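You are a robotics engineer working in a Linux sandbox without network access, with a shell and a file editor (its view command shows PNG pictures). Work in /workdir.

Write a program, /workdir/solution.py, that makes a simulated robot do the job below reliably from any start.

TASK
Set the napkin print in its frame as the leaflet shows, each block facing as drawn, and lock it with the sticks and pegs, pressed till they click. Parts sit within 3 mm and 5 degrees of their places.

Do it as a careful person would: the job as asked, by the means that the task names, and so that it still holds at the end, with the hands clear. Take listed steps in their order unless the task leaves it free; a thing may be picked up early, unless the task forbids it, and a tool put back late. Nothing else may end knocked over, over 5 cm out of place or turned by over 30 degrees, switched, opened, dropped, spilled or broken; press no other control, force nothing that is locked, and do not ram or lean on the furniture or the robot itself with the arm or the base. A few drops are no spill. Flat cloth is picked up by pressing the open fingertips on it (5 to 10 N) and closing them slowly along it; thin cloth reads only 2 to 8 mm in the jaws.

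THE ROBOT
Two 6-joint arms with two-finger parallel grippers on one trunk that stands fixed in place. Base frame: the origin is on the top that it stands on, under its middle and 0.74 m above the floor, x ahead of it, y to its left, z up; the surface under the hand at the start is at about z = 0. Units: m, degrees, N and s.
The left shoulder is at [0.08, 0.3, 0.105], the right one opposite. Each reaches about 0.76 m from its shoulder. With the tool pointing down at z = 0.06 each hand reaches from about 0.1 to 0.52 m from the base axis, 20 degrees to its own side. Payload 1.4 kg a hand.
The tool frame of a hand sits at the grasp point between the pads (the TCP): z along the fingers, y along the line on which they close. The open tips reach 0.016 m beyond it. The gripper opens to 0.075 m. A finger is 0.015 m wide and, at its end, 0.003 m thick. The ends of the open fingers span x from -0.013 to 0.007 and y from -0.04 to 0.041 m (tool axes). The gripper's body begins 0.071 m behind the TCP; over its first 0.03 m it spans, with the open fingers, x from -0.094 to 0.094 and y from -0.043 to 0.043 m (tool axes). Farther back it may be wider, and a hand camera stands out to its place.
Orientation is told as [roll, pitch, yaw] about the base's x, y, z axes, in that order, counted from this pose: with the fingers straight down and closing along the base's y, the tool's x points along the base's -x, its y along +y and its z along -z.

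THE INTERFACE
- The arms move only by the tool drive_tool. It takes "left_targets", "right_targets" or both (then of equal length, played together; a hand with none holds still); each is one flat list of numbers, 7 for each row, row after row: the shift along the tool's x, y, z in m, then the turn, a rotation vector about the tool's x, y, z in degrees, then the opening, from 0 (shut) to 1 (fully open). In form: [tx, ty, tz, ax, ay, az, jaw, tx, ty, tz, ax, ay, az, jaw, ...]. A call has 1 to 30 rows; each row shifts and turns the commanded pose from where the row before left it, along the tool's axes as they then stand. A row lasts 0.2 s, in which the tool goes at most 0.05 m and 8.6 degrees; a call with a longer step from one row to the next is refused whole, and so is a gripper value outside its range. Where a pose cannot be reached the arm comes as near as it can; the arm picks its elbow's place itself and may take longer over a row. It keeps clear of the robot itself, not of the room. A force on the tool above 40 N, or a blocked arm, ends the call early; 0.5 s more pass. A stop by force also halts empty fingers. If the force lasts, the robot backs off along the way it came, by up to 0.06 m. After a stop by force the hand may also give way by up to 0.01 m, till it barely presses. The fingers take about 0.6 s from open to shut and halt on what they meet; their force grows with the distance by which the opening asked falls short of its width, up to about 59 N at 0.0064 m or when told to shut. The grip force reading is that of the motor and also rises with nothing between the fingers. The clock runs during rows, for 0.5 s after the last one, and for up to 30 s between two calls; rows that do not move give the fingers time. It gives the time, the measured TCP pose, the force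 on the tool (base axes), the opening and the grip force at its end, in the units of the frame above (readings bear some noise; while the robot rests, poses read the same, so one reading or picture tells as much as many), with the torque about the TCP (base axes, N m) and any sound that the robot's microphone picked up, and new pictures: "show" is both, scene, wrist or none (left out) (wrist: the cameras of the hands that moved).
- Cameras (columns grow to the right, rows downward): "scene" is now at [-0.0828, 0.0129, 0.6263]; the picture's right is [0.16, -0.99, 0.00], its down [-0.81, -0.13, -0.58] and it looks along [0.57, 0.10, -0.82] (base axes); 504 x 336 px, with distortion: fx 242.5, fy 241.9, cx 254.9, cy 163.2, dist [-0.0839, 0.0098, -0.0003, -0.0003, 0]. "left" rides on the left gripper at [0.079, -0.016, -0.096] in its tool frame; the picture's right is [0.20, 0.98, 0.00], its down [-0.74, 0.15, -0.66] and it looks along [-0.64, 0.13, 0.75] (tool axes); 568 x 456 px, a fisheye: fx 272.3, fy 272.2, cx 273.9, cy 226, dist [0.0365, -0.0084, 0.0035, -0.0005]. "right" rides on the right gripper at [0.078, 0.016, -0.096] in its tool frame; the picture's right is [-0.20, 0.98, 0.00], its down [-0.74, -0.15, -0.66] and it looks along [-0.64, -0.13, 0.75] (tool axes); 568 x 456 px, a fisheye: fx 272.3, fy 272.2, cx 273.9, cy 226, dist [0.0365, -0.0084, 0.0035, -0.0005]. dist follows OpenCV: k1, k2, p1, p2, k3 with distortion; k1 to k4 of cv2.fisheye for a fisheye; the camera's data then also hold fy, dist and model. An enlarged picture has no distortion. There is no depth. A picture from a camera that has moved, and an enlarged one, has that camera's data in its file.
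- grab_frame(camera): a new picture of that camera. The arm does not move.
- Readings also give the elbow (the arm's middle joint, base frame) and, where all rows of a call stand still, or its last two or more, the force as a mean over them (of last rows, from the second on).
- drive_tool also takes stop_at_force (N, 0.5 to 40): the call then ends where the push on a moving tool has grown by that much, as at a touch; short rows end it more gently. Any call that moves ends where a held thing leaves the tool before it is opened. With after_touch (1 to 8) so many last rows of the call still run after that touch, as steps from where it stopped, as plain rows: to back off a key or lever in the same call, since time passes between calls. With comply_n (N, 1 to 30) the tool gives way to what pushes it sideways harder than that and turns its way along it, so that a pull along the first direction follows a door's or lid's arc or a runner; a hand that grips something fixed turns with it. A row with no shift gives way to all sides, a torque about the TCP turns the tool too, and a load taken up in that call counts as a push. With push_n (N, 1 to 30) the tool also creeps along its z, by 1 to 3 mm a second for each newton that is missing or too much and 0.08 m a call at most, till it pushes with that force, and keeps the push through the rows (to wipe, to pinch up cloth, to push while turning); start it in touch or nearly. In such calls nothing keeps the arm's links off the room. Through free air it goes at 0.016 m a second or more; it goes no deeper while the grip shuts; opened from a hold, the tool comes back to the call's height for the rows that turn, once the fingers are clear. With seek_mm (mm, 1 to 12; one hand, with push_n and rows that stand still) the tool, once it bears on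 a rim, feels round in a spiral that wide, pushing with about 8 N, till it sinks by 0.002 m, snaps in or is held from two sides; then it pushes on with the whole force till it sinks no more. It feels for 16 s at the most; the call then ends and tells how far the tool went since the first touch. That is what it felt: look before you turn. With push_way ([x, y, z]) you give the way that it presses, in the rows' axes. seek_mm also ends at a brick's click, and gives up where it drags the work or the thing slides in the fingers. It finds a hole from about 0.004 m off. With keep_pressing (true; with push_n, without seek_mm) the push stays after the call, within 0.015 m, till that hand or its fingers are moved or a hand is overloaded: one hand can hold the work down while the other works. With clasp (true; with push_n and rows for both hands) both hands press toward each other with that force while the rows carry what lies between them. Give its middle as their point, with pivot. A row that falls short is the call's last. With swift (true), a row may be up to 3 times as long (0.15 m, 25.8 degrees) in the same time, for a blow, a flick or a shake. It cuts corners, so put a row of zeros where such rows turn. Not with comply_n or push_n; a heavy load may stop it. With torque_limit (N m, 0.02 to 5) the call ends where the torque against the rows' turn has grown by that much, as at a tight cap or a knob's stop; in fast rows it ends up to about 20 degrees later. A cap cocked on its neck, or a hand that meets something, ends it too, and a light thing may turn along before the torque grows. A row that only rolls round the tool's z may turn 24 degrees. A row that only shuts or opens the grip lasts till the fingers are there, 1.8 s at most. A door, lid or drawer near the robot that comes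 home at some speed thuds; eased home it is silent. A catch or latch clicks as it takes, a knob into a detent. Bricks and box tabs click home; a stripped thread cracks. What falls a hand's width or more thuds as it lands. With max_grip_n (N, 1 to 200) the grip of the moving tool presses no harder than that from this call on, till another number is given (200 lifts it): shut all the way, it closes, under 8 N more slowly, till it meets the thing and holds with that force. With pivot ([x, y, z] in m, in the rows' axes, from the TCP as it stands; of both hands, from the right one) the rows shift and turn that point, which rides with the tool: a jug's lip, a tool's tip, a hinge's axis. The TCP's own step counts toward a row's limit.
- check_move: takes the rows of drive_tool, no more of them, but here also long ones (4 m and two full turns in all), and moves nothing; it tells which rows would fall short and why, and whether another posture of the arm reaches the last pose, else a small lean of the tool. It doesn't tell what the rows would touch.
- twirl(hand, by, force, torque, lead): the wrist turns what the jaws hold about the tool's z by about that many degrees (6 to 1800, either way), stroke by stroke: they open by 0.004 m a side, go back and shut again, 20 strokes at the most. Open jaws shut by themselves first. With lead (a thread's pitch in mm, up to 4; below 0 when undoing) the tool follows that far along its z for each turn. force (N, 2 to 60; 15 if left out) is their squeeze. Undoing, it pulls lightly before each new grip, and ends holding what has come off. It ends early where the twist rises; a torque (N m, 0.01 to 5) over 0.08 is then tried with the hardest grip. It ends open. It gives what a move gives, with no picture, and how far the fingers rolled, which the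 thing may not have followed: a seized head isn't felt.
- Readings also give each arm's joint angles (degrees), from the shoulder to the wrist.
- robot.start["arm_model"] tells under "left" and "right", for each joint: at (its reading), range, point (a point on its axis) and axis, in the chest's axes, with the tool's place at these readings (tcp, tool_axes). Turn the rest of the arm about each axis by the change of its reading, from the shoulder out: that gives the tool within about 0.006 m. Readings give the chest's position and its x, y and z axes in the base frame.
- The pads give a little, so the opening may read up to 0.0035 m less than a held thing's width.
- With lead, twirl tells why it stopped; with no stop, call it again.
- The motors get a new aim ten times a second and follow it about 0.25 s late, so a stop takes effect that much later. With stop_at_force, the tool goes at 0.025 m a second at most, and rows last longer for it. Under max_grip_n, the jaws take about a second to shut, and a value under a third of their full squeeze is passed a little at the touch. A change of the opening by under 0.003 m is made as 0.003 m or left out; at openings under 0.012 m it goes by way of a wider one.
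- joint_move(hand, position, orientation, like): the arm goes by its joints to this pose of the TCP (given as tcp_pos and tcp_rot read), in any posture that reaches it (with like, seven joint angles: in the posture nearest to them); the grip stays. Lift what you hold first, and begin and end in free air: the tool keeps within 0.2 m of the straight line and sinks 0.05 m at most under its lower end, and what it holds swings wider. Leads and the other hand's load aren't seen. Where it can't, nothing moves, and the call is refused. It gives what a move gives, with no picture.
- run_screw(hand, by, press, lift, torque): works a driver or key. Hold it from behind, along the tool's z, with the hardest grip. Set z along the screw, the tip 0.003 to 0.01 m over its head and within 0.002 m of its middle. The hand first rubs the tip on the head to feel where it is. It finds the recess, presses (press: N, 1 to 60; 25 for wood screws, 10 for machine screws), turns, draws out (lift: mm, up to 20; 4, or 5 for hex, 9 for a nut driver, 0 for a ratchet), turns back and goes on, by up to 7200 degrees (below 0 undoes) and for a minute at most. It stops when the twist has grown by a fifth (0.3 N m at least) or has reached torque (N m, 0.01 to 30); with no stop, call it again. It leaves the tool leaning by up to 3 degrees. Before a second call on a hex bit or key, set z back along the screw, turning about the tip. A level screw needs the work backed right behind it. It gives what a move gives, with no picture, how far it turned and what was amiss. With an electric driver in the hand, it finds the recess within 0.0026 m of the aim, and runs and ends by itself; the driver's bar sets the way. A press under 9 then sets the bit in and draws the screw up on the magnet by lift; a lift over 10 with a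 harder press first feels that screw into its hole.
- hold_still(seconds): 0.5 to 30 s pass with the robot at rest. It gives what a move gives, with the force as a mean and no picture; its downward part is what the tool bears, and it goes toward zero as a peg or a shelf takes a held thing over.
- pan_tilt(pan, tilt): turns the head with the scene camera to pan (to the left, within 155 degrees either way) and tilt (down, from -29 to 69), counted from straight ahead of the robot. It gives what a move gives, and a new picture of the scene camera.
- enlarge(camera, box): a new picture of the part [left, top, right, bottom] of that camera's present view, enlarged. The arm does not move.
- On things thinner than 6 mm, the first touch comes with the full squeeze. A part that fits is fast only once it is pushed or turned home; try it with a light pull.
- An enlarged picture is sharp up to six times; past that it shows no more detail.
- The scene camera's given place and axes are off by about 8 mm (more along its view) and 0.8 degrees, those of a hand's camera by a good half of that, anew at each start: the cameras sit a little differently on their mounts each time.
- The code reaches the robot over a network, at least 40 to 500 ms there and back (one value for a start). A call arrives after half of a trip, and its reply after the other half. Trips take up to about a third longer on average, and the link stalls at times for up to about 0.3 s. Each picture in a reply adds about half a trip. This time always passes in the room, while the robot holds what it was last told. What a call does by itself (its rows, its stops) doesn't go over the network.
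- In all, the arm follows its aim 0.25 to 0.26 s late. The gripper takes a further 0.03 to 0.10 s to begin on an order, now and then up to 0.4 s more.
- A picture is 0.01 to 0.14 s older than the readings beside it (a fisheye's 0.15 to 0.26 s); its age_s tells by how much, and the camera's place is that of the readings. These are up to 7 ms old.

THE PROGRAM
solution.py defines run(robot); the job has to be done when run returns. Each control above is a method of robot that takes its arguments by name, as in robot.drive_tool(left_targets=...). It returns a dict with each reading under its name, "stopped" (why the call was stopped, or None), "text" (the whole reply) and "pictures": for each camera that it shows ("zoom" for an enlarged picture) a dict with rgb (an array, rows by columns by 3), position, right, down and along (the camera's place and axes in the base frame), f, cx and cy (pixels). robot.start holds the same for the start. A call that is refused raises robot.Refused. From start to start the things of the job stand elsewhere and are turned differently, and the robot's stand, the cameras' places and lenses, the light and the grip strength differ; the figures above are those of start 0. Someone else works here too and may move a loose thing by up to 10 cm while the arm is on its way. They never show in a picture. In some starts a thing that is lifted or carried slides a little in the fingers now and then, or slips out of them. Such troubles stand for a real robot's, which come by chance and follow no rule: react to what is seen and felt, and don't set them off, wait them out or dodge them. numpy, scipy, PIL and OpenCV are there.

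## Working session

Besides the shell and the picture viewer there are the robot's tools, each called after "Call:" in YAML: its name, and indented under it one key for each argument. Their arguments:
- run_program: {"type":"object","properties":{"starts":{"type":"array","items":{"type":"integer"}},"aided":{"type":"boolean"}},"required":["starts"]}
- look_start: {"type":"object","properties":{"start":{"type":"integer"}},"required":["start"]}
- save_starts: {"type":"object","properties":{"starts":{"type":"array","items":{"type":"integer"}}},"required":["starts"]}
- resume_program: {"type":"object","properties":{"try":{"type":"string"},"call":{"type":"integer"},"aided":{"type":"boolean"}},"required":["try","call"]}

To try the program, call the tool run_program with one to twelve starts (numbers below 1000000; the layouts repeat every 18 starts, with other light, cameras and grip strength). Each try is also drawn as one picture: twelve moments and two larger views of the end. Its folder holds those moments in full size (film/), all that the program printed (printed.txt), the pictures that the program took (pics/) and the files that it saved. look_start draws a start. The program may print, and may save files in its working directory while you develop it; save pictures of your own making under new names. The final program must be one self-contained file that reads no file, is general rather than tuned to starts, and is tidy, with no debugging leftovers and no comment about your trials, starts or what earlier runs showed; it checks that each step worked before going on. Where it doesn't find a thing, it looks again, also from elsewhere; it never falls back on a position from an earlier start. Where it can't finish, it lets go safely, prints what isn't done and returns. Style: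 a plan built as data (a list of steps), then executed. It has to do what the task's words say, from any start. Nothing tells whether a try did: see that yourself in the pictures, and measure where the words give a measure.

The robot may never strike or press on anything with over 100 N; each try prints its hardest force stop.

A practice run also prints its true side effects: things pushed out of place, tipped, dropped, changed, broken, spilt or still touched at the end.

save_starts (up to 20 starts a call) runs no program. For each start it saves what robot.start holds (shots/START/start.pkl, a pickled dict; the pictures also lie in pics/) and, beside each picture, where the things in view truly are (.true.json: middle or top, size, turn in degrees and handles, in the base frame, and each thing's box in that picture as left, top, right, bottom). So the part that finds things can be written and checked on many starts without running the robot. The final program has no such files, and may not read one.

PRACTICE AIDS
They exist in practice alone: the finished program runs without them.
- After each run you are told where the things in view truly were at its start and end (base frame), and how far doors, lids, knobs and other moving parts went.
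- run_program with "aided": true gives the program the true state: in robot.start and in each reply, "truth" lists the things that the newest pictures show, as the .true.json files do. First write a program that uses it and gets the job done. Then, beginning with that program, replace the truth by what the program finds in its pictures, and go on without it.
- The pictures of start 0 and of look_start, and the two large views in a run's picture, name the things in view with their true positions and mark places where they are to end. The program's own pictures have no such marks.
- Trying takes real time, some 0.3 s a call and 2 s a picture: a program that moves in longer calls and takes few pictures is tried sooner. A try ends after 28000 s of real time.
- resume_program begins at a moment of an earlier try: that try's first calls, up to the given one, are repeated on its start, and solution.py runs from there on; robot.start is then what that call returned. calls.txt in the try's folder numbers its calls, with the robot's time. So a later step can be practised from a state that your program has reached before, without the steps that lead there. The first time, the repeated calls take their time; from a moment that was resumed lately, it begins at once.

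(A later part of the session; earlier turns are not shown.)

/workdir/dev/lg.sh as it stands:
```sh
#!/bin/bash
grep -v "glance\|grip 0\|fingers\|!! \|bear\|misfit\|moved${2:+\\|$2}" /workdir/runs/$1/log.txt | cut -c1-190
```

```bash
cd /workdir; sed -n 1,290p dev/k_job.py
```

```text
class Arms:
    """Gets the two arms about, one at a time, and looks with them and with the head."""

    OVERHEAD = 55.0

    def __init__(self, robot):
        self.robot, self.world, self.busy, self.scene = robot, None, None, None
        self.hands = [Hand(robot, "left"), Hand(robot, "right")]

    def outline(self, hand):
        points = gripper_points(round(hand.jaw if hand.held is None else hand.width))
        return points if hand.held is None else np.vstack([points, carry(hand.grip, hand.held.shape.skin[::3])])

    def raised(self, hand, T, height):
        return shifted(T, max(0, height - carry(T, self.outline(hand))[:, 2].min()) * Z)

    def claim(self, hand, *poses):
        """Gets the other arm out of a hand's way, and tells whether that hand can then work at the given poses."""
        if self.busy is not hand:
            self.park()
        return all(map(hand.gets_to, poses))

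    def travel(self, hand, T, tremble=False):
        self.claim(hand)
        self.busy = hand
        self.fly(hand, T, tremble)

    def fly(self, hand, T, tremble=False):
        """Up, over everything that lies about, and down again."""
        obstacles, ways = self.world.obstacles(but=hand.held), []
        for tucked, height in itertools.product((False, True), (self.OVERHEAD, self.OVERHEAD + 30)):
            up = hand.way(hand.goal, self.raised(hand, hand.goal, height), 14)
            over = self.raised(hand, T, height)
            down = [hand.posture(over)] + hand.way(over, T, 14)
            stops = [up[-1], *[hand.tucked(end) for end in (up[-1], down[0]) if tucked], down[0]]
            across = [joints for a, b in zip(stops, stops[1:]) for joints in hand.swing_to(a, b)]
            tools = np.array([hand.calibration.tool(joints) for joints in across])
            ways.append((clearance(carry(tools, self.outline(hand)), obstacles).min(), up + across + down))
            if ways[-1][0] > 10:
                break
        hand.play(max(ways, key=lambda way: way[0])[1], tremble)

    @staticmethod
    def parking(hand):
        outward = turn(math.copysign(100, hand.linkage.base[1]) * Z)
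        return pose(hand.linkage.base + outward @ (320, 0, 130), outward @ DOWN)

    def park(self):
        if self.busy:
            self.fly(self.busy, self.parking(self.busy))
        self.busy = None

    def clear_view(self):
        """Parks both arms before anything is known of the room: they are drawn in first, and only then swung out."""
        for hand in self.hands:
            parked = hand.posture(self.parking(hand))
            stops = [hand.wanted, hand.tucked(hand.wanted), hand.tucked(parked), parked]
            hand.play([joints for a, b in zip(stops, stops[1:]) for joints in hand.swing_to(a, b)])
            hand.anchor()

    def choose(self, tools, costs, opening, room, purpose):
        """Which hand is to take which of some tool poses: the cheapest within reach that has so much room around it."""
        tools, costs = np.array(tools), np.array(costs, float)
        while len(tools):
            totals = np.array([costs + reach_cost(self.world, hand, tools) + 0.4 * (hand is not self.busy) for hand in self.hands])
            cheapest = np.argsort(totals.min(0))[:min(200, np.isfinite(totals).any(0).sum())]
            if not len(cheapest):
                break
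            costs[cheapest[room_for(tools[cheapest], [opening] * len(cheapest), self.world.obstacles()) <= room]] = np.inf
            for best in cheapest[np.isfinite(costs[cheapest])][:1]:
                if self.claim(hand := self.hands[totals[:, best].argmin()], tools[best]):
                    return hand, best
        raise Trouble(f"no hand can get there to {purpose}")

    def overview(self, pan):
        """One sharp view of the table, joined from enlarged pictures of the scene camera."""
        whole = self.scene = View(self.robot.pan_tilt(pan=pan, tilt=58)["pictures"]["scene"])
        tile = np.array([128, 85])
        table = whole.pixels(carry(inv(whole.pose), [(x, y, 0) for x in (50, 590) for y in (-620, 0, 620)]))
        low, high = np.maximum(table.min(0), 6), np.minimum(table.max(0), whole.size - 6)
        starts = [np.linspace(a, b - size, math.ceil((b - a - 6) / (size - 6))).round() for a, b, size in zip(low, high, tile)]
        boxes = [[int(v) for v in (*corner, *(corner + tile))] for corner in itertools.product(*starts)]
        return mosaic([self.robot.enlarge(camera="scene", box=box)["pictures"]["zoom"] for box in boxes])

    def survey(self, pan=0):
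        """Parks the arms and brings what is known of the table up to date."""
        self.park()
        for aside in (0, 15, -15):
            view = self.overview(pan + aside)
            if (seen := find_board(view)) is not None:
                break
        else:
            raise Trouble("the board with the frame is not to be seen")
        world = self.world = self.world or World(board_on_table(view.pose, seen))
        world.head = world.board @ inv(seen)
        glance = Glance(view, world.head)
        search = Search(glance)
        if world.leaflet is None:
            world.leaflet = find_leaflet(world, search)
        world.parts = [part for part in world.parts if world.still_there(glance, part)]
        find_parts(world, glance, search)

    def close_up(self, hand):
        """The scene camera's sharpest glance at the frame, with a hand in front of it."""
        world = self.world
        expected = inv(world.head) @ world.frame
        middle = self.scene.pixels(carry(expected, -15 * X))
        view = View(self.robot.enlarge(camera="scene", box=[round(v) for v in (*middle - (42, 28), *middle + (42, 28))])["pictures"]["zoom"])
        glance = Glance(view, world.head, blinds=hand.fingers())
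        found = fit(view, FRAME, expected, spread(2, 0.1), world.screens(glance, landmarks=False), (5, 3))
        glance.camera, glance.match = world.frame @ inv(found.pose), found.match
        return glance

    def calibrate(self, hand):
        """Learns where a hand's camera sits and how the arm errs, from its fingers and from views of the frame."""
        base, side, sightings = hand.linkage.base, np.sign(hand.linkage.base[1]), []
        for bearing, radius in ((-70, 190), (0, 200), (45, 260)):
            axes = turn(side * bearing * Z)
            self.travel(hand, pose(base + axes @ (radius, 0, 85), turn(-side * 30 * Z) @ axes @ DOWN))
            sightings.append(find_fingers(hand))
            if sightings[-1].match > 0.75:
                break
        hand.mount = max(sightings, key=lambda found: found.match).pose
        toward = self.world.frame[:3, 3] * [1, 1, 0] - base
        axes, reach = turn(heading(toward) * Z), min(np.linalg.norm(toward), 380)
        views = (((-30, 0, 110), 0, 10, 0), ((0, 0, 80), 80, 0, 0), ((0, 0, 80), -80, 0, 0), ((-60, 0, 80), 0, 35, 0),
                 ((-20, 50, 85), 0, 0, 30), ((-20, -50, 85), 20, 0, -30))
        good = 0
        for at, yaw, pitch, roll in views * 2:
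            self.travel(hand, pose(base + axes @ (at + reach * X), axes @ turn(yaw * Z) @ turn(-pitch * Y) @ turn(roll * X) @ DOWN))
            good += self.world.glance(hand).match > 0
            if good == len(views):
                return
        raise Trouble(f"the {hand.side} hand's camera does not find the frame")

    def prepare(self):
        self.clear_view()
        self.survey()
        for hand in self.hands:
            self.calibrate(hand)
        shifts = [hand.calibration.base() for hand in self.hands]
        self.world.robot = [solid.moved(T) for solid, T in zip(ROBOT_STAND, [np.mean(shifts, 0), *shifts])]

    def look_at(self, point, facing):
        """A hand camera's glance at a point, from as near to the direction `facing` as the arms allow."""
        ways = [turn(yaw * Z) @ turn(lean * Y) @ DOWN for yaw in range(0, 360, 20) for lean in (-30, -15, 0, 15, 30)]
        tools = [pose(point, R) @ pose((back, 0, -75)) for R in ways for back in (0, 50)]
        squarely = unit(carry(np.array(tools), [self.hands[0].mount[:3, 3]])[:, 0] - point) @ facing
        hand, best = self.choose(tools, np.where(squarely > 0.3, -4 * squarely, np.inf), WIDE_OPEN, 10, "look")
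        hand.jaw = WIDE_OPEN
        self.travel(hand, tools[best])
        return self.world.glance(hand)

    def look_for(self, kind):
        """Searches the table anew, with the head and then with the hands, until a loose part of a kind turns up."""
        def found():
            return any(part.kind == kind and part.step is None for part in self.world.parts)

        for pan in (0, 20, -20):
            self.survey(pan)
            if found():
                return
        for y, x in itertools.product(range(-480, 481, 120), (150, 0, -170)):
            with contextlib.suppress(Trouble):
                glance = self.look_at(carry(self.world.board, (x, y, 20)), Z)
                find_parts(self.world, glance, Search(glance))
            if found():
                return
        raise Defeat(f"no {kind} is to be found")


class Job(Arms):
    """The skills, from carrying one part to setting the whole print."""

    GRIP = 55

    # Taking and leaving.

    def pick(self, part, hop):
        """Takes a part as planned; returns False if it turns out to lie otherwise than thought."""
        hand, planned = hop.hand, part.pose
        hand.jaw = WIDE_OPEN
        self.travel(hand, part.pose @ hop.grasp @ pose(-50 * Z))
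        for opening, back in ((hop.width + 24, 22), (hop.width + Route.PICK_GAP, 0)):
            if self.world.examine(self.world.glance(hand), part) < SEEN:
                raise Trouble(f"the {part.kind} is not where it was")
            distance, rotation = apart(part.pose, planned)
            if distance > 6 or rotation > 8:
                return False
            hand.jaw = min(opening, WIDE_OPEN)
            hand.settle(part.pose @ hop.grasp @ pose(-back * Z))
        hand.open(0, max_grip_n=self.GRIP)
        if not hop.width - 4.5 < hand.width < hop.width + 2:
            raise Trouble(f"the grip on the {part.kind} reads {hand.width:.1f} mm")
        expected = inv(hop.grasp)
        hand.held, hand.taken_at = part, part.pose
        hand.grip = pose((inv(hand.tool) @ part.pose)[:3, 3] * [1, 0, 1] + expected[1, 3] * Y, expected)
        return True

    def check_grip(self, hand):
        """Looks at the frame and at the part in the fingers, and corrects both the arm and the grip by that."""
        glance, part = self.world.glance(hand), hand.held
        tool = glance.camera @ inv(hand.mount)

        def sighting(shift=0 * X, spin=0):
            start = tool @ turned(shifted(hand.grip, shift), spin * Y, TIP * Z)
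            return self.world.locate(glance, part, start, (2.5, 0.4, 2.5), (0.8, 4, 0.8), axes=tool[:3, :3])

        found = sighting()
        if found.match < 0.68:
            slides = itertools.product((0 * X, 6 * X, -6 * X, 5 * Z, -5 * Z), (0, -10, 10))
            other = max((sighting(*slide) for slide in slides), key=lambda other: other.match)
            found = other if other.match > found.match + 0.12 else found
        if found.match < 0.45:
            raise Trouble(f"the {part.kind} has slipped")
        hand.grip, part.pose = inv(tool) @ found.pose, found.pose
        return found.match

    def let_go(self, hand, rest, gap, away):
        hand.held.pose, hand.held = rest, None
        hand.open(hand.width + 1 + Route.RELEASE_GAP)
        if gap > Route.RELEASE_GAP:
            hand.open(hand.width + gap - Route.RELEASE_GAP)
        hand.move(shifted(hand.goal, away), step=8)

    def put_down(self, hand, release, rest):
        part = hand.held
        self.travel(hand, shifted(release, 20 * Z) @ inv(hand.grip))
        self.check_grip(hand)
        hand.settle(shifted(release, 1 * Z) @ inv(hand.grip))
        hand.move(shifted(release, -1.5 * Z) @ inv(hand.grip), step=2)
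        self.let_go(hand, rest, 14, -45 * hand.goal[:3, 2])
        if self.world.examine(self.world.glance(hand), part) < SEEN:
            raise Trouble(f"the {part.kind} does not lie where it was put")

    def sweep(self, part):
        """Pushes a part that no hand can take out into the open with the shut fingertips."""
        world, middle = self.world, part.pose[:3, 3]
        outline, ground = carry(part.pose, part.shape.skin), world.ground(middle)
        others = [solid for solid in world.obstacles(but=part) if solid.corners[:, 2].max() > outline[:, 2].min() + 3]
        leanings = [turn(lean * turn(a * Z) @ X) for lean in (15, 30, 45) for a in range(0, 360, 45)]
        attitudes = [R @ turn(yaw * Z) @ DOWN for R in (np.eye(3), *leanings) for yaw in range(0, 360, 30)]
        tools, costs, strokes = [], [], []
        for way in turn(np.outer(range(0, 360, 15), Z)) @ X:
            shifts = np.outer(np.arange(0, 81, 5), way)
            room = clearance(outline + shifts[:, None], others, 25.0)
            free = np.logical_and.accumulate((room > min(room[0], 8) - 0.5) & world.within_bounds((middle + shifts) * [1, 1, 0]))
            gains = free * (room + clearance((middle + shifts)[:, None], world.robot + world.furniture(), 110.0) / 2)
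            if gains[best := gains.argmax()] > gains[0] + 5:
                tip = middle * [1, 1, 0] + ((outline - middle) @ way).min() * way + (ground + min(8, middle[2] - ground)) * Z
                tools += [pose(tip - 9 * way, R) @ pose(-TIP * Z) for R in attitudes]
                costs += [-gains[best] / 15] * len(attitudes)
                strokes += [shifts[best] + 6 * way] * len(attitudes)
        hand, best = self.choose(tools, costs, 0, 2, f"take the {part.kind}")
        hand.jaw = 0.0
        self.travel(hand, tools[best] @ pose(-35 * Z))
        world.glance(hand)
        hand.settle(tools[best])
        hand.move(shifted(tools[best], strokes[best]), step=4)
        hand.move(shifted(hand.goal, 30 * Z - 5 * unit(strokes[best])), step=8)
        self.survey()

    def recover(self):
        """Puts back what is still held, frees the fingers, and looks over the table."""
        if hand := self.busy:
            hand.play(hand.swing_to(hand.wanted, hand.joints, 8))
            if hand.held and hand.width > 5:
                with contextlib.suppress(Trouble):
                    self.fly(hand, shifted(hand.taken_at, Z) @ inv(hand.grip))
                hand.held.pose = hand.tool @ hand.grip
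            hand.held = None
            if hand.jaw == 0 and hand.width > 3:
                hand.open(hand.width + 6)
            self.park()
            hand.anchor()
        if self.world:
            self.survey()

    # Setting parts in the frame.

    def packed(self, step):
        """A part's place as the parts already set allow it."""
        T, half = step.pose, np.abs(step.pose[:3, :3]) @ SHAPES[step.kind].half
        for part in self.world.parts:
            if part.step not in (None, step) and part.kind != "peg":
                due, now = (carry(P, part.shape.corners) for P in (part.step.pose, inv(self.world.frame) @ part.pose))
                beyond = due.min(0) - step.pose[:3, 3] - half
                beside = np.abs(due.mean(0) - step.pose[:3, 3]) - half - np.ptp(due, axis=0) / 2
```

```bash
cd /workdir; sed -n 290,530p dev/k_job.py; cat dev/k_run.py dev/x1.py
```

```text
                beside = np.abs(due.mean(0) - step.pose[:3, 3]) - half - np.ptp(due, axis=0) / 2
                for axis in (0, 1):
                    if abs(beyond[axis]) < 2 and beside[1 - axis] < 2:
                        T[axis, 3] = min(T[axis, 3], now[:, axis].min() - half[axis])
        return T

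    def goals(self, step):
        """Where a part may be let go: at its place, or a finger's breadth short of it."""
        if step.kind == "peg":
            return [Drop(self.world.frame @ step.pose @ pose(axes=turn(yaw * Z))) for yaw in range(0, 360, 15)]
        place = self.packed(step)
        gaps = {"long stick": [(7, 0), (9, 0)], "short stick": [(0, 8.5), (0, 10)]}.get(step.kind, [(0, 0), (8, 0), (0, 8)])
        return [Drop(self.world.frame @ shifted(place, (-x, -y, 0)) @ pose(axes=R), None, (x + y) / 10)
                for x, y in gaps for R in step.likenesses()]

    def lower_block(self, step, hand, release):
        """Lowers a block or a stick a little clear of its neighbours and slides it up to them."""
        frame = self.world.frame
        free = np.abs((inv(frame) @ release)[:2, 3] - self.packed(step)[:2, 3]) < 4
        slide = frame[:3, :2] @ free
        entry = shifted(release, -3.5 * slide)
        self.come_down(hand, entry, 27, 2)
        path = [shifted(entry, 1.2 * Z), shifted(release, 1.2 * Z + 2.5 * slide), shifted(release, -1.5 * Z + slide)]
        hand.move(*[T @ inv(hand.grip) for T in path], step=2)

    def lower_long_stick(self, step, hand, release):
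        """The stick just fits between the walls: one end goes in first, up to its wall, and then the other."""
        for way in (self.world.frame[:3, 1], -self.world.frame[:3, 1]):
            entry = turned(shifted(release, 11 * (Z - way)), 7 * np.cross(Z, way))
            self.come_down(hand, entry, 27, 3)
            path = [shifted(entry, 2 * Z + 19 * way), shifted(release, 8 * way + Z), shifted(release, 5 * way - 2 * Z), shifted(release, -2 * Z)]
            hand.move(*[T @ inv(hand.grip) for T in path], step=2)
            if hand.height_over(release) < 2.2:
                return
        raise Trouble(f"the {step.name} does not go down between the walls")

    def sight_peg(self, hand, height_known=False):
        """Corrects the grip by the scene camera, since the hand's own camera tells the peg's distance only roughly."""
        part = hand.held
        part.pose = T = hand.tool @ hand.grip
        glance, sight = self.close_up(hand), unit((T - hand.tool @ hand.mount)[:3, 3])
        axes, doubt, starts = turn(swing(Z, sight)), (0.8, 0.8, 4), np.outer(range(-6, 7, 2), sight)
        if height_known:
            axes, doubt, starts = np.eye(3), (2, 2, 0.2), 1.5 * np.array([0 * X, X, -X, Y, -Y])
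        found = max((self.world.locate(glance, part, shifted(T, start), doubt, 1.5, (5, 3), axes, T) for start in starts),
                    key=lambda other: other.match)
        if found.match > 0.42 and glance.match > 0.4:
            hand.grip = inv(hand.tool) @ found.pose
        return found.match

    def lower_peg(self, step, hand, release):
        """Touches the floor beside the hole, takes aim from there, and feels for the hole with the peg's pilot, and presses."""
        toward = self.world.frame[:3, :3] @ -nearest_axis((step.x, step.y, 0))
        along = np.cross(Z, toward)

        def at(inward, aside, up):
            return shifted(release, inward * toward + aside * along + up * Z) @ inv(hand.grip)

        def borne_down(T):
            hand.bear(-12 * Z, hand.posture(T), tremble=True)
            return hand.tool[2, 3]

        self.travel(hand, at(-2.2, 0, 32), tremble=True)
        self.check_grip(hand)
        hand.settle(at(-2.2, 0, 24))
        self.sight_peg(hand)
        hand.settle(at(-2.2, 8, 13))
        hand.move(at(-2.2, 8, 1), step=2)
        if not 2 < hand.height_over(release) < 12:
            raise Trouble(f"the {step.name} does not touch the floor where it should")
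        touching = shifted(hand.tool, -Z)
        floor = borne_down(touching)
        hand.bear(-2 * Z, hand.posture(touching))
        hand.grip = inv(hand.tool) @ shifted(hand.tool @ hand.grip, (PILOT - hand.height_over(release)) * Z)
        self.sight_peg(hand, height_known=True)
        hand.heard, rise = "", [touching, shifted(touching, 4 * Z)]
        spots = [(2.3 * x + 1.15 * (y % 2), 2.0 * y) for x, y in itertools.product(range(-2, 3), range(-2, 3))]
        for x, y in sorted(spots, key=lambda spot: math.hypot(spot[0] + 0.5, 1.3 * spot[1]))[:14]:
            inward, aside = np.array([toward, along]) @ self.world.frame[:3, :2] @ (x, y)
            hand.move(*rise, step=3)
            hand.settle(at(inward, aside, PILOT + 3))
            hand.move(at(inward, aside, PILOT - 1), step=2)
            rise = [hand.goal, at(inward - 2, aside, PILOT + 3)]
            if borne_down(hand.goal) < floor - 0.9 or "snap" in hand.heard:
                hand.held.locked = hand.press(rise[0])
                return
        hand.move(*rise, at(-2.5, 0, PILOT + 5), step=3)
        raise Trouble(f"the {step.name} does not find its hole")

    def come_down(self, hand, entry, high, low):
        """Brings the held part down over a pose, correcting by a look at two heights."""
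        self.travel(hand, shifted(entry, (high + 2) * Z) @ inv(hand.grip), tremble=True)
        self.check_grip(hand)
        hand.settle(shifted(entry, high * Z) @ inv(hand.grip))
        hand.settle(shifted(entry, low * Z) @ inv(hand.grip))
        self.check_grip(hand)

    def set_in(self, step, hand, release):
        part = hand.held
        {"peg": self.lower_peg, "long stick": self.lower_long_stick}.get(step.kind, self.lower_block)(step, hand, release)
        rest = shifted(release, 3 * Z * (not part.locked)) if step.kind == "peg" else self.world.rested(part.kind, hand.tool @ hand.grip)
        self.let_go(hand, rest, Route.RELEASE_GAP, 30 * Z)
        part.step, part.pushes = step, 0
        if step.kind != "peg":
            self.check_place(hand, part, step)
        elif not part.locked:
            raise Trouble(f"the {step.name} does not click")

    def check_place(self, hand, part, step):
        part.step = None
        if self.world.examine(self.world.glance(hand), part) < SEEN or not self.belongs(part, step):
            raise Trouble(f"the {step.name} is not in its place")
        part.step = step

    def misfit(self, part, step):
        """How far a part is from a step's place: x, y, z and the angle."""
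        now, due = inv(self.world.frame) @ part.pose, step.pose
        rotation = min(apart(now, due @ pose(axes=R))[1] for R in step.likenesses())
        return np.append(now[:3, 3] - due[:3, 3], angle(now[:3, 2], Z) if step.kind == "peg" else rotation)

    def belongs(self, part, step):
        """Whether a part stands so near a step's place that pushing or pressing will bring it home."""
        x, y, z, rotation = self.misfit(part, step)
        if step.kind == "peg":
            return math.hypot(x, y) < 7 and z < 6.5 and rotation < 22
        return -14 < x < 3 and -14 < y < 3 and z < 2.5 and rotation < 18

    def push(self, part, axis):
        """Pushes a part home along one of the frame's axes with the shut fingertips."""
        frame, way = self.world.frame, self.world.frame[:3, axis]
        across, place = np.cross(Z, way), frame @ part.step.pose
        rear, home = ((carry(T, part.shape.corners) @ way).min() for T in (part.pose, place))
        touch = part.pose[:3, 3] * [1, 1, 0] + (rear - 3 - part.pose[:3, 3] @ way) * way
        if part.kind == "long stick":
            touch += HOLES[0, 1] * frame[:3, 1]
        tools, costs = [], []
        for height, side, roll, lean, gap in itertools.product((5, 11.5), (1, -1), (12, 22), range(-30, 31, 10), (3, 1.8)):
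            axes = turn(-roll * across) @ turn(lean * way) @ np.column_stack([side * across, side * way, -Z])
            tip = touch + (BOARD_TOP + FLOOR + height + 6 * abs(math.sin(math.radians(lean)))) * Z
            tools.append(pose(tip - gap * way - TIP * axes[:, 2], axes))
            costs.append(height / 12 - gap / 10)
        part.pushes += 1
        hand, best = self.choose(tools, costs, 0, 1.2, f"push the {part.step.name}")
        hand.jaw, start = 0.0, tools[best]
        self.travel(hand, shifted(start, 24 * Z), tremble=True)
        self.world.glance(hand)
        hand.settle(start)
        end = shifted(start, (home - 3 - carry(start, TIP * Z) @ way) * way)
        hand.move(end, step=2)
        hand.bear((5 if "stick" in part.kind else 2) * way)
        hand.play(hand.swing_to(hand.wanted, hand.posture(shifted(hand.tool, -2 * way)), 6))
        hand.move(shifted(hand.goal, 30 * Z - 3 * way), step=8)
        part.pose = shifted(pose(part.pose[:3, 3], nearest_like(part.pose, place)), -self.misfit(part, part.step)[axis] * way)
        self.check_place(hand, part, part.step)

    def press(self, part):
        """Takes a peg that stands loose in its hole by the head and presses it until it clicks."""
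        home = self.world.frame @ part.step.pose
        ways = [turn(yaw * Z) @ turn(lean * Y) @ DOWN for yaw in range(0, 360, 15) for lean in (0, -10, -20)]
        tools = [pose(carry(home, 15 * Z), R) @ pose(-TIP * Z) for R in ways]
        hand, best = self.choose(tools, np.zeros(len(ways)), 34, 1, f"press the {part.step.name}")
        hand.jaw, hand.heard, seated = 34.0, "", tools[best]
        self.travel(hand, shifted(seated, 35 * Z), tremble=True)
        self.world.glance(hand)
        hand.settle(shifted(seated, 3 * Z))
        hand.open(0, max_grip_n=self.GRIP)
        part.locked = hand.width > 15 and hand.press(hand.tool)
        hand.open(34)
        hand.move(shifted(hand.goal, 35 * Z), step=8)
        if not part.locked:
            hand.shun(seated, 0.4)
            raise Trouble(f"the {part.step.name} does not click")
        part.pose = home

    # Working through the plan.

    def fetch(self, step):
        """Carries a part for a step one leg of its way to the frame."""
        loose = [part for part in self.world.parts if part.kind == step.kind and part.step is None]
        for part in loose:
            if self.belongs(part, step):
                part.step = step
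                return
        if not loose:
            return self.look_for(step.kind)
        goals = self.goals(step)
        hops = [(hop, part) for part in loose if (hop := Route(self.world, self.hands, part, goals).first_hop())]
        if not hops:
            return self.sweep(loose[0])
        hop, part = min(hops, key=lambda option: option[0].cost - 10 * self.world.in_frame(option[1].pose[:3, 3]))
        if not part.ink_known and part.looks < 4:
            part.looks += 1
            with contextlib.suppress(Trouble):
                return self.world.examine(self.look_at(part.pose[:3, 3], part.pose[:3, 2]), part)
        taking = part.pose @ hop.grasp
        try:
            if self.claim(hop.hand, taking, hop.release @ hop.grasp) and self.pick(part, hop):
                if hop.rest is None:
                    self.set_in(step, hop.hand, hop.release)
                else:
                    self.put_down(hop.hand, hop.release, hop.rest)
        except Trouble:
            hop.hand.shun(taking, 0.4)
            raise

    def next_action(self, step):
        """What a step still needs, as a function to call; None once it is done."""
        part = self.world.part_for(step)
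        if part is None:
            return lambda: self.fetch(step)
        if step.kind == "peg":
            return None if part.locked else lambda: self.press(part)
        later = PLAN[PLAN.index(step) + 1:]
        shut_in = [other for other in later if self.world.part_for(other) and (other.kind == "peg" or "stick" not in step.kind)]
        short = -self.misfit(part, step)[:2] * {"short stick": [0.3, 1], "long stick": [1, 0]}.get(step.kind, 1)
        if shut_in or part.pushes >= 3 or short.max() < (0.9 if "stick" in step.kind else 2.8):
            return None
        return lambda: self.push(part, short.argmax())

    def is_done(self, step):
        part = self.world.part_for(step)
        return part is not None and (part.locked if step.kind == "peg" else np.all(np.abs(self.misfit(part, step)) < (3, 3, 3, 5)))

    def work(self, plan):
        troubles, upset = collections.Counter(), False
        for _ in range(150):
            action = self.recover if upset else next(filter(None, map(self.next_action, plan)), None)
            if action is None:
                return
            try:
                action()
                upset = False
            except (Trouble, self.robot.Refused) as trouble:
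                troubles[str(trouble)] += 1
                if troubles.total() > 20 or troubles[str(trouble)] > 5:
                    break
                print(f"Trying again: {trouble}.")
                upset = True
        raise Defeat("too many attempts have failed")


def run(robot):
    job = Job(robot)
    try:
        job.prepare()
        job.work(PLAN)
    except (Defeat, Trouble, robot.Refused) as reason:
        print(f"Stopping, as {reason}.")
    for _ in range(3):
        with contextlib.suppress(Trouble, robot.Refused):
            job.recover()
            break
    left = [step.name for step in PLAN if job.world is None or not job.is_done(step)]
    print(f"Not done: {', '.join(left)}." if left else "The print is set and locked.")


import pickle, time, traceback, os
np.set_printoptions(suppress=True,precision=1,linewidth=170)
NP=[0];LOG=open('log.txt','w');CALLS=[0]
def say(*a): print(*a,file=LOG,flush=True)
def show(W,g,name=''):
    k=2 if g.view.size[0]<700 else 1;im=cv2.resize(g.view.rgb,None,fx=k,fy=k,interpolation=cv2.INTER_CUBIC);back=inv(g.camera)
    items=[(s,T,(0,255,0),W.screens(g,landmarks=False)) for s,T in W.landmarks()]+[(p.shape,p.pose,(0,255,255),W.screens(g,[p])) for p in W.parts]
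    for shape,T,col,sc in items:
        rows,_=visible_edges(g.view,shape,back@T,sc)
        for u in g.view.pixels(carry(back@T,rows[:,POINT])): cv2.circle(im,tuple(np.rint(((u+.5)*k-.5)*16).astype(int)),12,col,-1,cv2.LINE_AA,4)
    NP[0]+=1;cv2.imwrite(f'v{NP[0]:03d}.jpg',im[...,::-1]);return f'v{NP[0]:03d}'
def snap(J):
    r=J.robot;J.robot=None
    for h in J.hands: h.robot=None;h.reply={k:v for k,v in h.reply.items() if k!='pictures'}
    def flat(o):
        if isinstance(o,Part): return ('Part',{**o.__dict__,'step':PLAN.index(o.step) if o.step else None})
        return o
    W=J.world
    d=dict(head=W.head,scene={k:v for k,v in J.scene.__dict__.items() if k not in ('rgb','log','valid')},board=W.board,robot=[s.corners for s in W.robot],leaflet=W.leaflet.corners,parts=[flat(p) for p in W.parts],busy=J.hands.index(J.busy) if J.busy else None,
      hands=[dict(state=h.calibration.state,cover=h.calibration.cover,mount=h.mount,joints=h.joints,wanted=h.wanted,lead=h.lead,aim=h.aim,jaw=h.jaw,width=h.width,shunned=h.shunned) for h in J.hands],link=LINK[0])
    pickle.dump(d,open(f's{CALLS[0]:04d}.pkl','wb'));J.robot=r
    for h in J.hands: h.robot=r
LINK=[None]
LIMIT=900
class Enough(BaseException): pass
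class Spy:
    def __init__(s,r): s.r=r;s.start=r.start;s.Refused=r.Refused;s.keys=set(r.start);LINK[0]={k:v for k,v in r.start.items()}
    def __getattr__(s,n):
        def f(**k):
            x=getattr(s.r,n)(**k);CALLS[0]+=1
            for key in set(x)-s.keys:
                if not any(w in key for w in ('mean','joints allow','would fall short',' times; ','taken','every row','stopped in row','stops so far')): say('      NEW',CALLS[0],key,str(x[key])[:150])
            if x['stopped']: say('      STOP',CALLS[0],x['stopped'])
            if CALLS[0]>=LIMIT: raise Enough
            return x
        return f
def wrapf(owner,name,after):
    f=getattr(owner,name) if not isinstance(owner,dict) else owner[name]
    def g(*a,**k):
        pre=after(None,*a,**{n:v for n,v in k.items() if n in ('tremble',)}) 
        try: r=f(*a,**k)
        except BaseException as e: say('   !!',name,repr(e));raise
        if pre: pre(r)
        return r
    setattr(owner,name,g) if not isinstance(owner,dict) else owner.__setitem__(name,g)
def _gl(_,W,h):
    t=h.tool
    def p(g): W.last=g;say('      glance',h.side[0],CALLS[0],round(g.match,2),difference(h.tool,t))
    return p
def _ex(_,W,g,p):
    T=p.pose;return lambda m:say('    examine',p.kind,round(m,2),difference(p.pose,T),'' if p.ink_known else 'ink?',show(W,g))
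def _cg(_,J,h):
    T=h.grip;return lambda m:say('    grip',round(m,2),difference(h.grip,T),'w',round(h.width,1),show(J.world,J.world.last))
def _pick(_,J,p,hop):
    T=p.pose@hop.grasp;say('  pick',p.kind,hop.hand.side,'cost',round(hop.cost,1),'at',p.pose[:3,3],'lean',round(angle(T[:3,2],-Z)),round(angle((hop.release@hop.grasp)[:3,2],-Z)),'tip',carry(T,TIP*Z)[2].round(1),'to',(inv(J.world.frame)@hop.release)[:3,3],'final' if hop.rest is None else 'stage')
def _cp(_,J,h,p,step): return lambda r:say('    misfit',step.name,J.misfit(p,step))
def _fetch(_,J,step): snap(J);say('FETCH',step.name,'call',CALLS[0],'t',max(h.reply['time'] for h in J.hands),'cpu',round(time.process_time()))
def _push(_,J,p,*a): snap(J);say('PUSH',p.step.name,a,'call',CALLS[0])
def _fp(_,W,g,s): return lambda r:say('SURVEY',CALLS[0],'missing',dict(W.missing()),'placed',sum(p.step is not None for p in W.parts),show(W,g))
def _bear(_,h,f,post=None,**k):
    post=h.wanted if post is None else post
    return lambda r:say('      bear',f,'tip off',carry(h.tool,TIP*Z)-carry(h.calibration.tool(post),TIP*Z),'force',h.force,h.heard,(inv(JOB[0].world.frame)@h.tool@h.grip)[:3,3] if h.held else '',h.tool[2,3].round(1))
def _ff(_,h): return lambda r:say('  fingers',round(r.match,2))
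def _mv(_,h,*P,**k):
    return lambda r:(say('      moved',difference(h.tool,P[-1])) if h.held and h.held.kind in('peg','long stick') and h.tool[2,3]<80 else None)
def _pl(_,h,P,tremble=False):
    P=list(P);w=P[-1] if P else h.wanted
    return lambda r:(say('        tremble',CALLS[0],np.array2string(h.joints-w,precision=2),difference(h.tool,h.calibration.tool(w))[:3],'q',w.round()) if tremble and VERBOSE else None)
VERBOSE=False
def _st(h,T,*a,f=Hand.settle,**k):
    try: f(h,T,*a,**k)
    except Trouble: say('   settle off',CALLS[0],difference(h.tool,T),'q',h.joints,'want',h.posture(T),h.reply['text'][:300].replace('\n',' '));raise
Hand.settle=_st
def _gt(_,h,T): return lambda r:None if r else say('  barred',h.side,T[:3,3],h.posture(T).round())
def _ho(_,h,T): return lambda r:say('      height over',round(r,1),(h.tool@h.grip-T)[:2,3])
def _sh(_,h): return lambda r:h.held and say('      shaken',h.tool[2,3].round(1),(inv(JOB[0].world.frame)@h.tool@h.grip)[:3,3])
JOB=[None]
def _cu(_,J,h): return lambda g:setattr(J.world,'last',g)
def _sp(_,J,h,*a):
    T=h.tool@h.grip
    def p(m): h.held.pose=h.tool@h.grip;say('    sight',round(m,2),round(J.world.last.match,2),difference(h.held.pose,T),show(J.world,J.world.last))
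    return p
def _sw(_,J,p): say('SWEEP',p.kind,p.pose[:3,3],'call',CALLS[0])
def _ch(_,J,tools,costs,*a): return lambda r:say('    chose',r[0].side,a[-1],carry(tools[r[1]],TIP*Z),'z',tools[r[1]][:3,2]*100,'y',tools[r[1]][:3,1]*100,round(costs[r[1]],1))
def _an(_,h):
    T=h.tool;return lambda r:say('    anchor',h.side,CALLS[0],difference(T,h.goal),'->',difference(h.tool,h.goal))
for o,n,a in ((Job,'sweep',_sw),(Arms,'choose',_ch),(Hand,'anchor',_an),(Arms,'close_up',_cu),(Job,'sight_peg',_sp),(Hand,'height_over',_ho),(Hand,'gets_to',_gt),(Hand,'play',_pl),(World,'glance',_gl),(World,'examine',_ex),(Job,'check_grip',_cg),(Job,'pick',_pick),(Job,'check_place',_cp),(Job,'fetch',_fetch),(Job,'push',_push),(Job,'press',_push),(globals(),'find_parts',_fp),(Hand,'bear',_bear),(globals(),'find_fingers',_ff),(Hand,'shun',lambda _,h,T,c:None)): wrapf(o,n,a)
_run=run;RESUME=None
def restore(J):
    d=pickle.load(open(RESUME,'rb'));CALLS[0]=int(RESUME[-8:-4]);W=J.world=World(d['board']);W.robot=[Solid(c) for c in d['robot']];W.leaflet=Solid(d['leaflet'])
    W.parts=[Part(**{**p,'step':None if p['step'] is None else PLAN[p['step']]}) for _,p in d['parts']];J.busy=None if d['busy'] is None else J.hands[d['busy']]
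    W.head,J.scene=d.get('head'),d.get('scene') and View.__new__(View)
    if J.scene: J.scene.__dict__.update(d['scene'])
    else: J.pending=True
    for h,x in zip(J.hands,d['hands']):
        h.calibration.state,h.calibration.cover=x.pop('state'),x.pop('cover');h.__dict__.update(x)
def _w(J,plan,f=Job.work):
    JOB[0]=J
    pass
    f(J,plan)
Job.work=_w
def run(robot):
    r=Spy(robot)
    if RESUME: r.start=LINK[0]=pickle.load(open(RESUME,'rb'))['link'];Job.prepare=restore
    try: _run(r)
    except Enough: pass
    except Exception: say(traceback.format_exc());raise
    print('calls',CALLS[0],'cpu',round(time.process_time()))
```

```bash
cd /workdir; ls runs | tail -12; dev/lg.sh 031_start206 | head -90; cat /tmp/cmload.py; cat /tmp/a.py; cat dev/x6.py
```

```text
025_start185
026_start183
027_start183
028_start183
029_start200
029_start206
029_start208
029_start213
030_start206
030_start213
031_start206
032_start206
FETCH near right corner call 299 t 0.0 cpu 1
  barred left [119.7 290.1  28. ] [ 23. -20. 148.  65.  96. -11.]
FETCH near right corner call 300 t 0.0 cpu 2
  barred left [122.3 288.4  24.6] [ 25.   0. 143.  66.  98.  -8.]
FETCH near right corner call 301 t 0.0 cpu 4
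SWEEP corner [116.  292.6  11.6] call 301
    chose left take the corner [122.2 315.6   8. ] z [-70.7   0.  -70.7] y [-61.2 -50.   61.2] -3.4
      NEW 308 left hand out of reach, approached as far as the arm can row 12 (row 12: the arm would meet the robot's body; short by 0.004 m and 0.0 degrees)
      NEW 313 left hand out of reach, approached as far as the arm can row 2 (row 2: joint 4, 6 at its end (1 is at the shoulder); short by 0.006 m and 2.0 degrees)
    anchor left 314 [-1.4  6.7  2.5  0.8 -0.2  0.7] -> [-0.7  1.3  0.5  0.1 -0.1 -0.1]
    anchor left 316 [-1.2  1.9 -0.7  0.3 -0.   0.1] -> [-0.2 -0.1 -0.3 -0.2 -0.1  0.1]
SURVEY 325 missing {} placed 8 v001
FETCH near right corner call 325 t 658.6 cpu 12
  barred right [113.9 256.3  24.6] [ 72.  62.  42.  65.  61. 112.]
FETCH near right corner call 326 t 658.6 cpu 14
  barred right [116.4 254.5  22.2] [ 76.  61.  39.  60.  48. -60.]
FETCH near right corner call 327 t 658.6 cpu 15
  barred left [111.3 258.   28. ] [ 36. -18. 147.  65.  93.   1.]
FETCH near right corner call 328 t 658.6 cpu 16
SWEEP corner [107.7 260.5  11.6] call 328
    chose left take the corner [113.9 283.7   8. ] z [-70.7   0.  -70.7] y [-70.7   0.   70.7] -4.3
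      NEW 334 left hand out of reach, approached as far as the arm can row 2 (row 2: the arm would meet the robot's body; short by 0.006 m and 0.0 degrees)
      NEW 335 left hand out of reach, approached as far as the arm can row 1 (row 1: the arm would meet the robot's body; short by 0.005 m and 0.0 degrees)
      NEW 337 left hand out of reach, approached as far as the arm can row 1 (row 1: the arm would meet the robot's body; short by 0.006 m and 0.0 degrees)
    anchor left 339 [  99.7 -412.8 -104.1   -3.9   44.5   -9.7] -> [ 0.7  0.8  0.1  0.3 -0.2  0.2]
    anchor left 340 [ 0.7  0.8  0.1  0.3 -0.2  0.2] -> [ 0.7  1.   0.2  0.4 -0.2  0.2]
SURVEY 349 missing {} placed 8 v002
FETCH near right corner call 349 t 695.6 cpu 24
  barred right [ 97.5 183.5  22.6] [ 99.  61.  44.  80. 119. -75.]
FETCH near right corner call 350 t 695.6 cpu 24
  barred right [100.6 183.4  23.9] [ 95.  57.  46.  78. 104. -81.]
FETCH near right corner call 351 t 695.6 cpu 26
  barred right [ 97.5 183.5  22.6] [ 90.  55.  45.  79. 119.  94.]
FETCH near right corner call 352 t 695.6 cpu 28
  barred left [ 97.5 183.5  22.6] [128. -15. 153.  59. 117. -50.]
FETCH near right corner call 353 t 695.6 cpu 29
  barred left [ 97.5 183.5  22.6] [ 95. -36. 152.  63. 122.  93.]
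FETCH near right corner call 354 t 695.6 cpu 30
  barred right [103.8 183.4  24.3] [ 89.  55.  45.  79.  89. -87.]
FETCH near right corner call 355 t 695.6 cpu 32
  barred right [100.6 183.4  23.9] [ 85.  55.  44.  79. 104.  89.]
FETCH near right corner call 356 t 695.6 cpu 33
  barred left [100.6 183.4  23.9] [113. -30. 154.  60. 107. -68.]
FETCH near right corner call 357 t 695.6 cpu 35
  barred left [103.8 183.4  24.3] [ 91. -36. 152.  63.  92. -91.]
FETCH near right corner call 358 t 695.6 cpu 37
  barred right [103.7 177.1  22.6] [84. 32. 88. 28. 87. -1.]
FETCH near right corner call 359 t 695.6 cpu 39
  pick corner left cost 10.3 at [103.8 183.4  11.8] lean 15 15 tip 7.4 to [ -55.  -165.    11.8] stage
    examine corner 0.78 [ 0.1  0.9 -0.   0.   0.   1.5]  v003
      NEW 364 left hand out of reach, approached as far as the arm can row 5 (row 5: the arm would meet the robot's body; short by 0.004 m and 1.0 degrees)
    anchor left 365 [-3.   2.3 -1.9  0.9  0.8  0. ] -> [-1.8  1.3 -0.7  0.4  0.3 -0.3]
      NEW 366 left hand out of reach, approached as far as the arm can row 1 (row 1: the arm would meet the robot's body; short by 0.003 m and 1.0 degrees)
    anchor left 367 [-3.2  2.5 -0.7  0.8  0.8  0. ] -> [-1.   1.3 -0.   0.4  0.4 -0.1]
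      NEW 368 left hand out of reach, approached as far as the arm can row 1 (row 1: the arm would meet the robot's body; short by 0.003 m and 1.0 degrees)
    anchor left 369 [-2.6  2.  -0.8  0.7  0.7 -0.1] -> [-1.5  0.7 -0.5  0.5  0.4 -0.3]
      NEW 370 left hand out of reach, approached as far as the arm can row 1 (row 1: the arm would meet the robot's body; short by 0.003 m and 1.0 degrees)
    anchor left 371 [-2.6  2.7 -1.1  0.8  0.7 -0.1] -> [-0.9  1.1 -0.5  0.4  0.4 -0.2]
    examine corner 0.78 [-0.  -0.2 -0.  -0.  -0.  -0.8]  v004
      NEW 373 left hand out of reach, approached as far as the arm can row 4 (row 4: the arm would meet the robot's body; short by 0.005 m and 1.0 degrees)
    anchor left 374 [-2.7  2.2 -1.5  0.7  0.6  0.1] -> [-1.3  1.8 -0.9  0.5  0.4  0.3]
   settle off 387 [ 5.8 -6.3 19.4 -2.3 -1.8 -0.5] q [ 86.4  32.9  80.8  60.4 108.7 -95. ] want [ 86.6  34.6  81.8  60.3 107.1 -94.3] time: 770.7 left_tcp_pos: [0.1823, -0.1313, 0.0671] left_
    anchor left 394 [  5.5  -3.3 -17.5  -2.4  -1.8  -0.4] -> [ 1.1  0.9 -2.7 -0.1 -0.4 -0. ]
SURVEY 403 missing {} placed 8 v006
FETCH near right corner call 403 t 790.4 cpu 49
  barred right [111.6 174.2  29.7] [84. 49. 55. 63. 90. -3.]
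FETCH near right corner call 404 t 790.4 cpu 51
  barred left [111.6 177.4  30. ] [ 51. -28. 147.  57.  92.  51.]
FETCH near right corner call 405 t 790.4 cpu 53
  pick corner left cost 10.7 at [112.  176.9  17.5] lean 14 15 tip 13.1 to [ -55.  -165.    11.8] stage
    examine corner 0.79 [ 1.8 -1.2 -5.7  2.3  1.6 -0.9]  v007
FETCH near right corner call 409 t 812.5 cpu 55
  barred right [105.  175.9  20.6] [ 94.  55.  49.  79. 134. 100.]
FETCH near right corner call 411 t 820.6 cpu 56
  pick corner left cost 10.4 at [113.8 175.8  11.8] lean 15 15 tip 7.4 to [ -55.  -165.    11.8] stage
    examine corner 0.78 [-0.   0.3 -0.   0.  -0.   1.3]  v008
    examine corner 0.79 [-0.1 -0.3  0.  -0.   0.  -1. ]  v009
exec(open('/workdir/dev/rp.py').read())
import re
d=pickle.load(open('runs/032_start206/cm.pkl','rb'));J=Job(Fake(d['start']));H={h.side:h for h in J.hands}
S=[];FREE=[]
for side,kind,jaw,q,text in d['out']:
    m=re.search(r"\(row (\d+): (.*?); short by ([\d.]+) m",text)
    if not m:
        if 'every row' in text: FREE.append((side,kind,jaw,q[-1]))
        continue
    k=int(m[1])-8;s=float(m[3])*1000
    if k<2 or 'meet' not in m[2]: continue
    t=k-s/(8 if kind=='own' else 10);t=max(t,0);i=int(t);i=min(i,len(q)-2)
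    S.append((side,kind,jaw,q[i]+(t-i)*(q[i+1]-q[i]),m[2],s))
def seg(P,a,b):
    t=np.clip((P-a)@(b-a)/((b-a)@(b-a)),0,1);return np.linalg.norm(P-a-t[...,None]*(b-a),axis=-1)
exec(open('/tmp/cmload.py').read())
from scipy.optimize import least_squares
D=[]
for side,kind,jaw,q,why,s in S+[(a,b,c,e,'free',0) for a,b,c,e in FREE]:
    L=H[side].linkage;T=L.forward(q);pts,_=L.hinges(q)
    D.append((T,pts,L.base,jaw,carry(T,L.wrist),why=='free',q))
T,PT,B,JAW,WR,FR,Q=[np.array(x) for x in zip(*D)]
print(H['left'].linkage.wrist)
def segs(P,a,b):
    a,b=a[:,None],b[:,None];t=np.clip(((P-a)*(b-a)).sum(-1)/((b-a)**2).sum(-1),0,1);return np.linalg.norm(P-a-t[...,None]*(b-a),axis=-1)
def hand(p):
    out=[]
    for z,x0,x1,y in ((17,-6,6,None),(-49,-94,6,43),(-71,-94,6,43),(-100,-94,6,43),(-150,p[0],p[1],p[2]),(-190,p[3],p[4],p[5])):
        for x in (x0,(x0+x1)/2,x1):
            for s in (1,0,-1): out.append(np.c_[np.full(len(T),x),s*(JAW/2 if y is None else np.full(len(T),y)),np.full(len(T),z)])
    G=np.stack(out,1);return np.einsum('nij,nkj->nki',T[:,:3,:3],G)+T[:,None,:3,3]
def parts(p):
    P=hand(p);O=B*[1,-1,1];zero=0*B
    fore=np.stack([PT[:,2]+(PT[:,3]-PT[:,2])*t for t in np.linspace(0,1,6)],1);wr=np.stack([PT[:,3],(PT[:,3]+WR)/2,WR],1)
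    return np.array([segs(P,B,B+p[6]*Z).min(1)-p[7],segs(P,PT[:,1],PT[:,2]).min(1)-p[8],segs(P,zero,zero+700*Z).min(1)-p[9],
      segs(fore,zero,zero+700*Z).min(1)-p[10],segs(wr,zero,zero+700*Z).min(1)-p[11],segs(P,O,O+p[6]*Z).min(1)-p[7]])
def f(p):
    d=parts(p).min(0);return np.where(FR,np.minimum(d,0),d)
r=least_squares(f,[-70,-10,30,-70,-10,30,100,88,60,50,60,60],loss='soft_l1',f_scale=2);print(r.x);e=f(r.x);P=parts(r.x);w=P.argmin(0)
for k in range(6): m=(w==k)&~FR;print(k,m.sum(),np.percentile(e[m],[0,5,25,50,75,95,100]) if m.any() else '')
print('free',np.sort(e[FR])[:10])
for i in np.argsort(-np.abs(e))[:20]: print(e[i].round(),w[i],FR[i],T[i,:3,3].round(),(T[i,:3,2]*100).round(),Q[i].round(),JAW[i],P[:,i].round())

def run(robot):
    J=Job(robot);J.clear_view();out=[];rs=np.random.RandomState(1)
    for h,count in zip(J.hands,(500,250)):
        s=np.sign(h.linkage.base[1]);home=h.posture(pose(h.linkage.base+turn(-s*30*Z)@(230,0,130),turn(-s*30*Z)@DOWN))
        def go(w): h.play(h.swing_to(h.wanted,h.tucked(h.wanted))+h.swing_to(h.tucked(h.wanted),h.tucked(w))+h.swing_to(h.tucked(w),w));h.anchor()
        go(home);n=0
        while n<count:
            R=turn(rs.uniform(0,55)*turn(rs.uniform(0,360)*Z)@X)@turn(rs.uniform(0,360)*Z)@DOWN;z=rs.uniform(20,90)
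            if rs.rand()<.55:
                u=turn(s*rs.uniform(-85,40)*Z)@X;P=[pose(h.linkage.base+u*r+z*Z,R) for r in 225-8*np.arange(22)];kind='own'
            else:
                y=-s*rs.uniform(-200,330);P=[pose((x,y,z),R) for x in 290-10*np.arange(22)];kind='cross'
            q=h.linkage.inverse(np.array(P));ok=np.logical_and.accumulate(h.calibration.margin(q)>3)
            if ok.sum()<12 or np.abs(np.diff(q[ok],axis=0)).max()>40: continue
            q=q[ok];h.jaw=float(rs.choice([0,36,75]));mid=h.tucked(q[0])
            way=list(np.linspace(h.wanted,mid,5)[1:])+list(np.linspace(mid,q[0],5)[1:])+list(q[1:])
            try: text=robot.check_move(**h.targets(way))['text']
            except robot.Refused as e: text='REFUSED '+str(e)
            out.append((h.side,kind,h.jaw,q,text));n+=1
        h.jaw=75.;go(h.posture(J.parking(h)))
    pickle.dump(dict(out=out,start={k:v for k,v in robot.start.items()},park=[h.wanted for h in J.hands]),open('cm.pkl','wb'))
```

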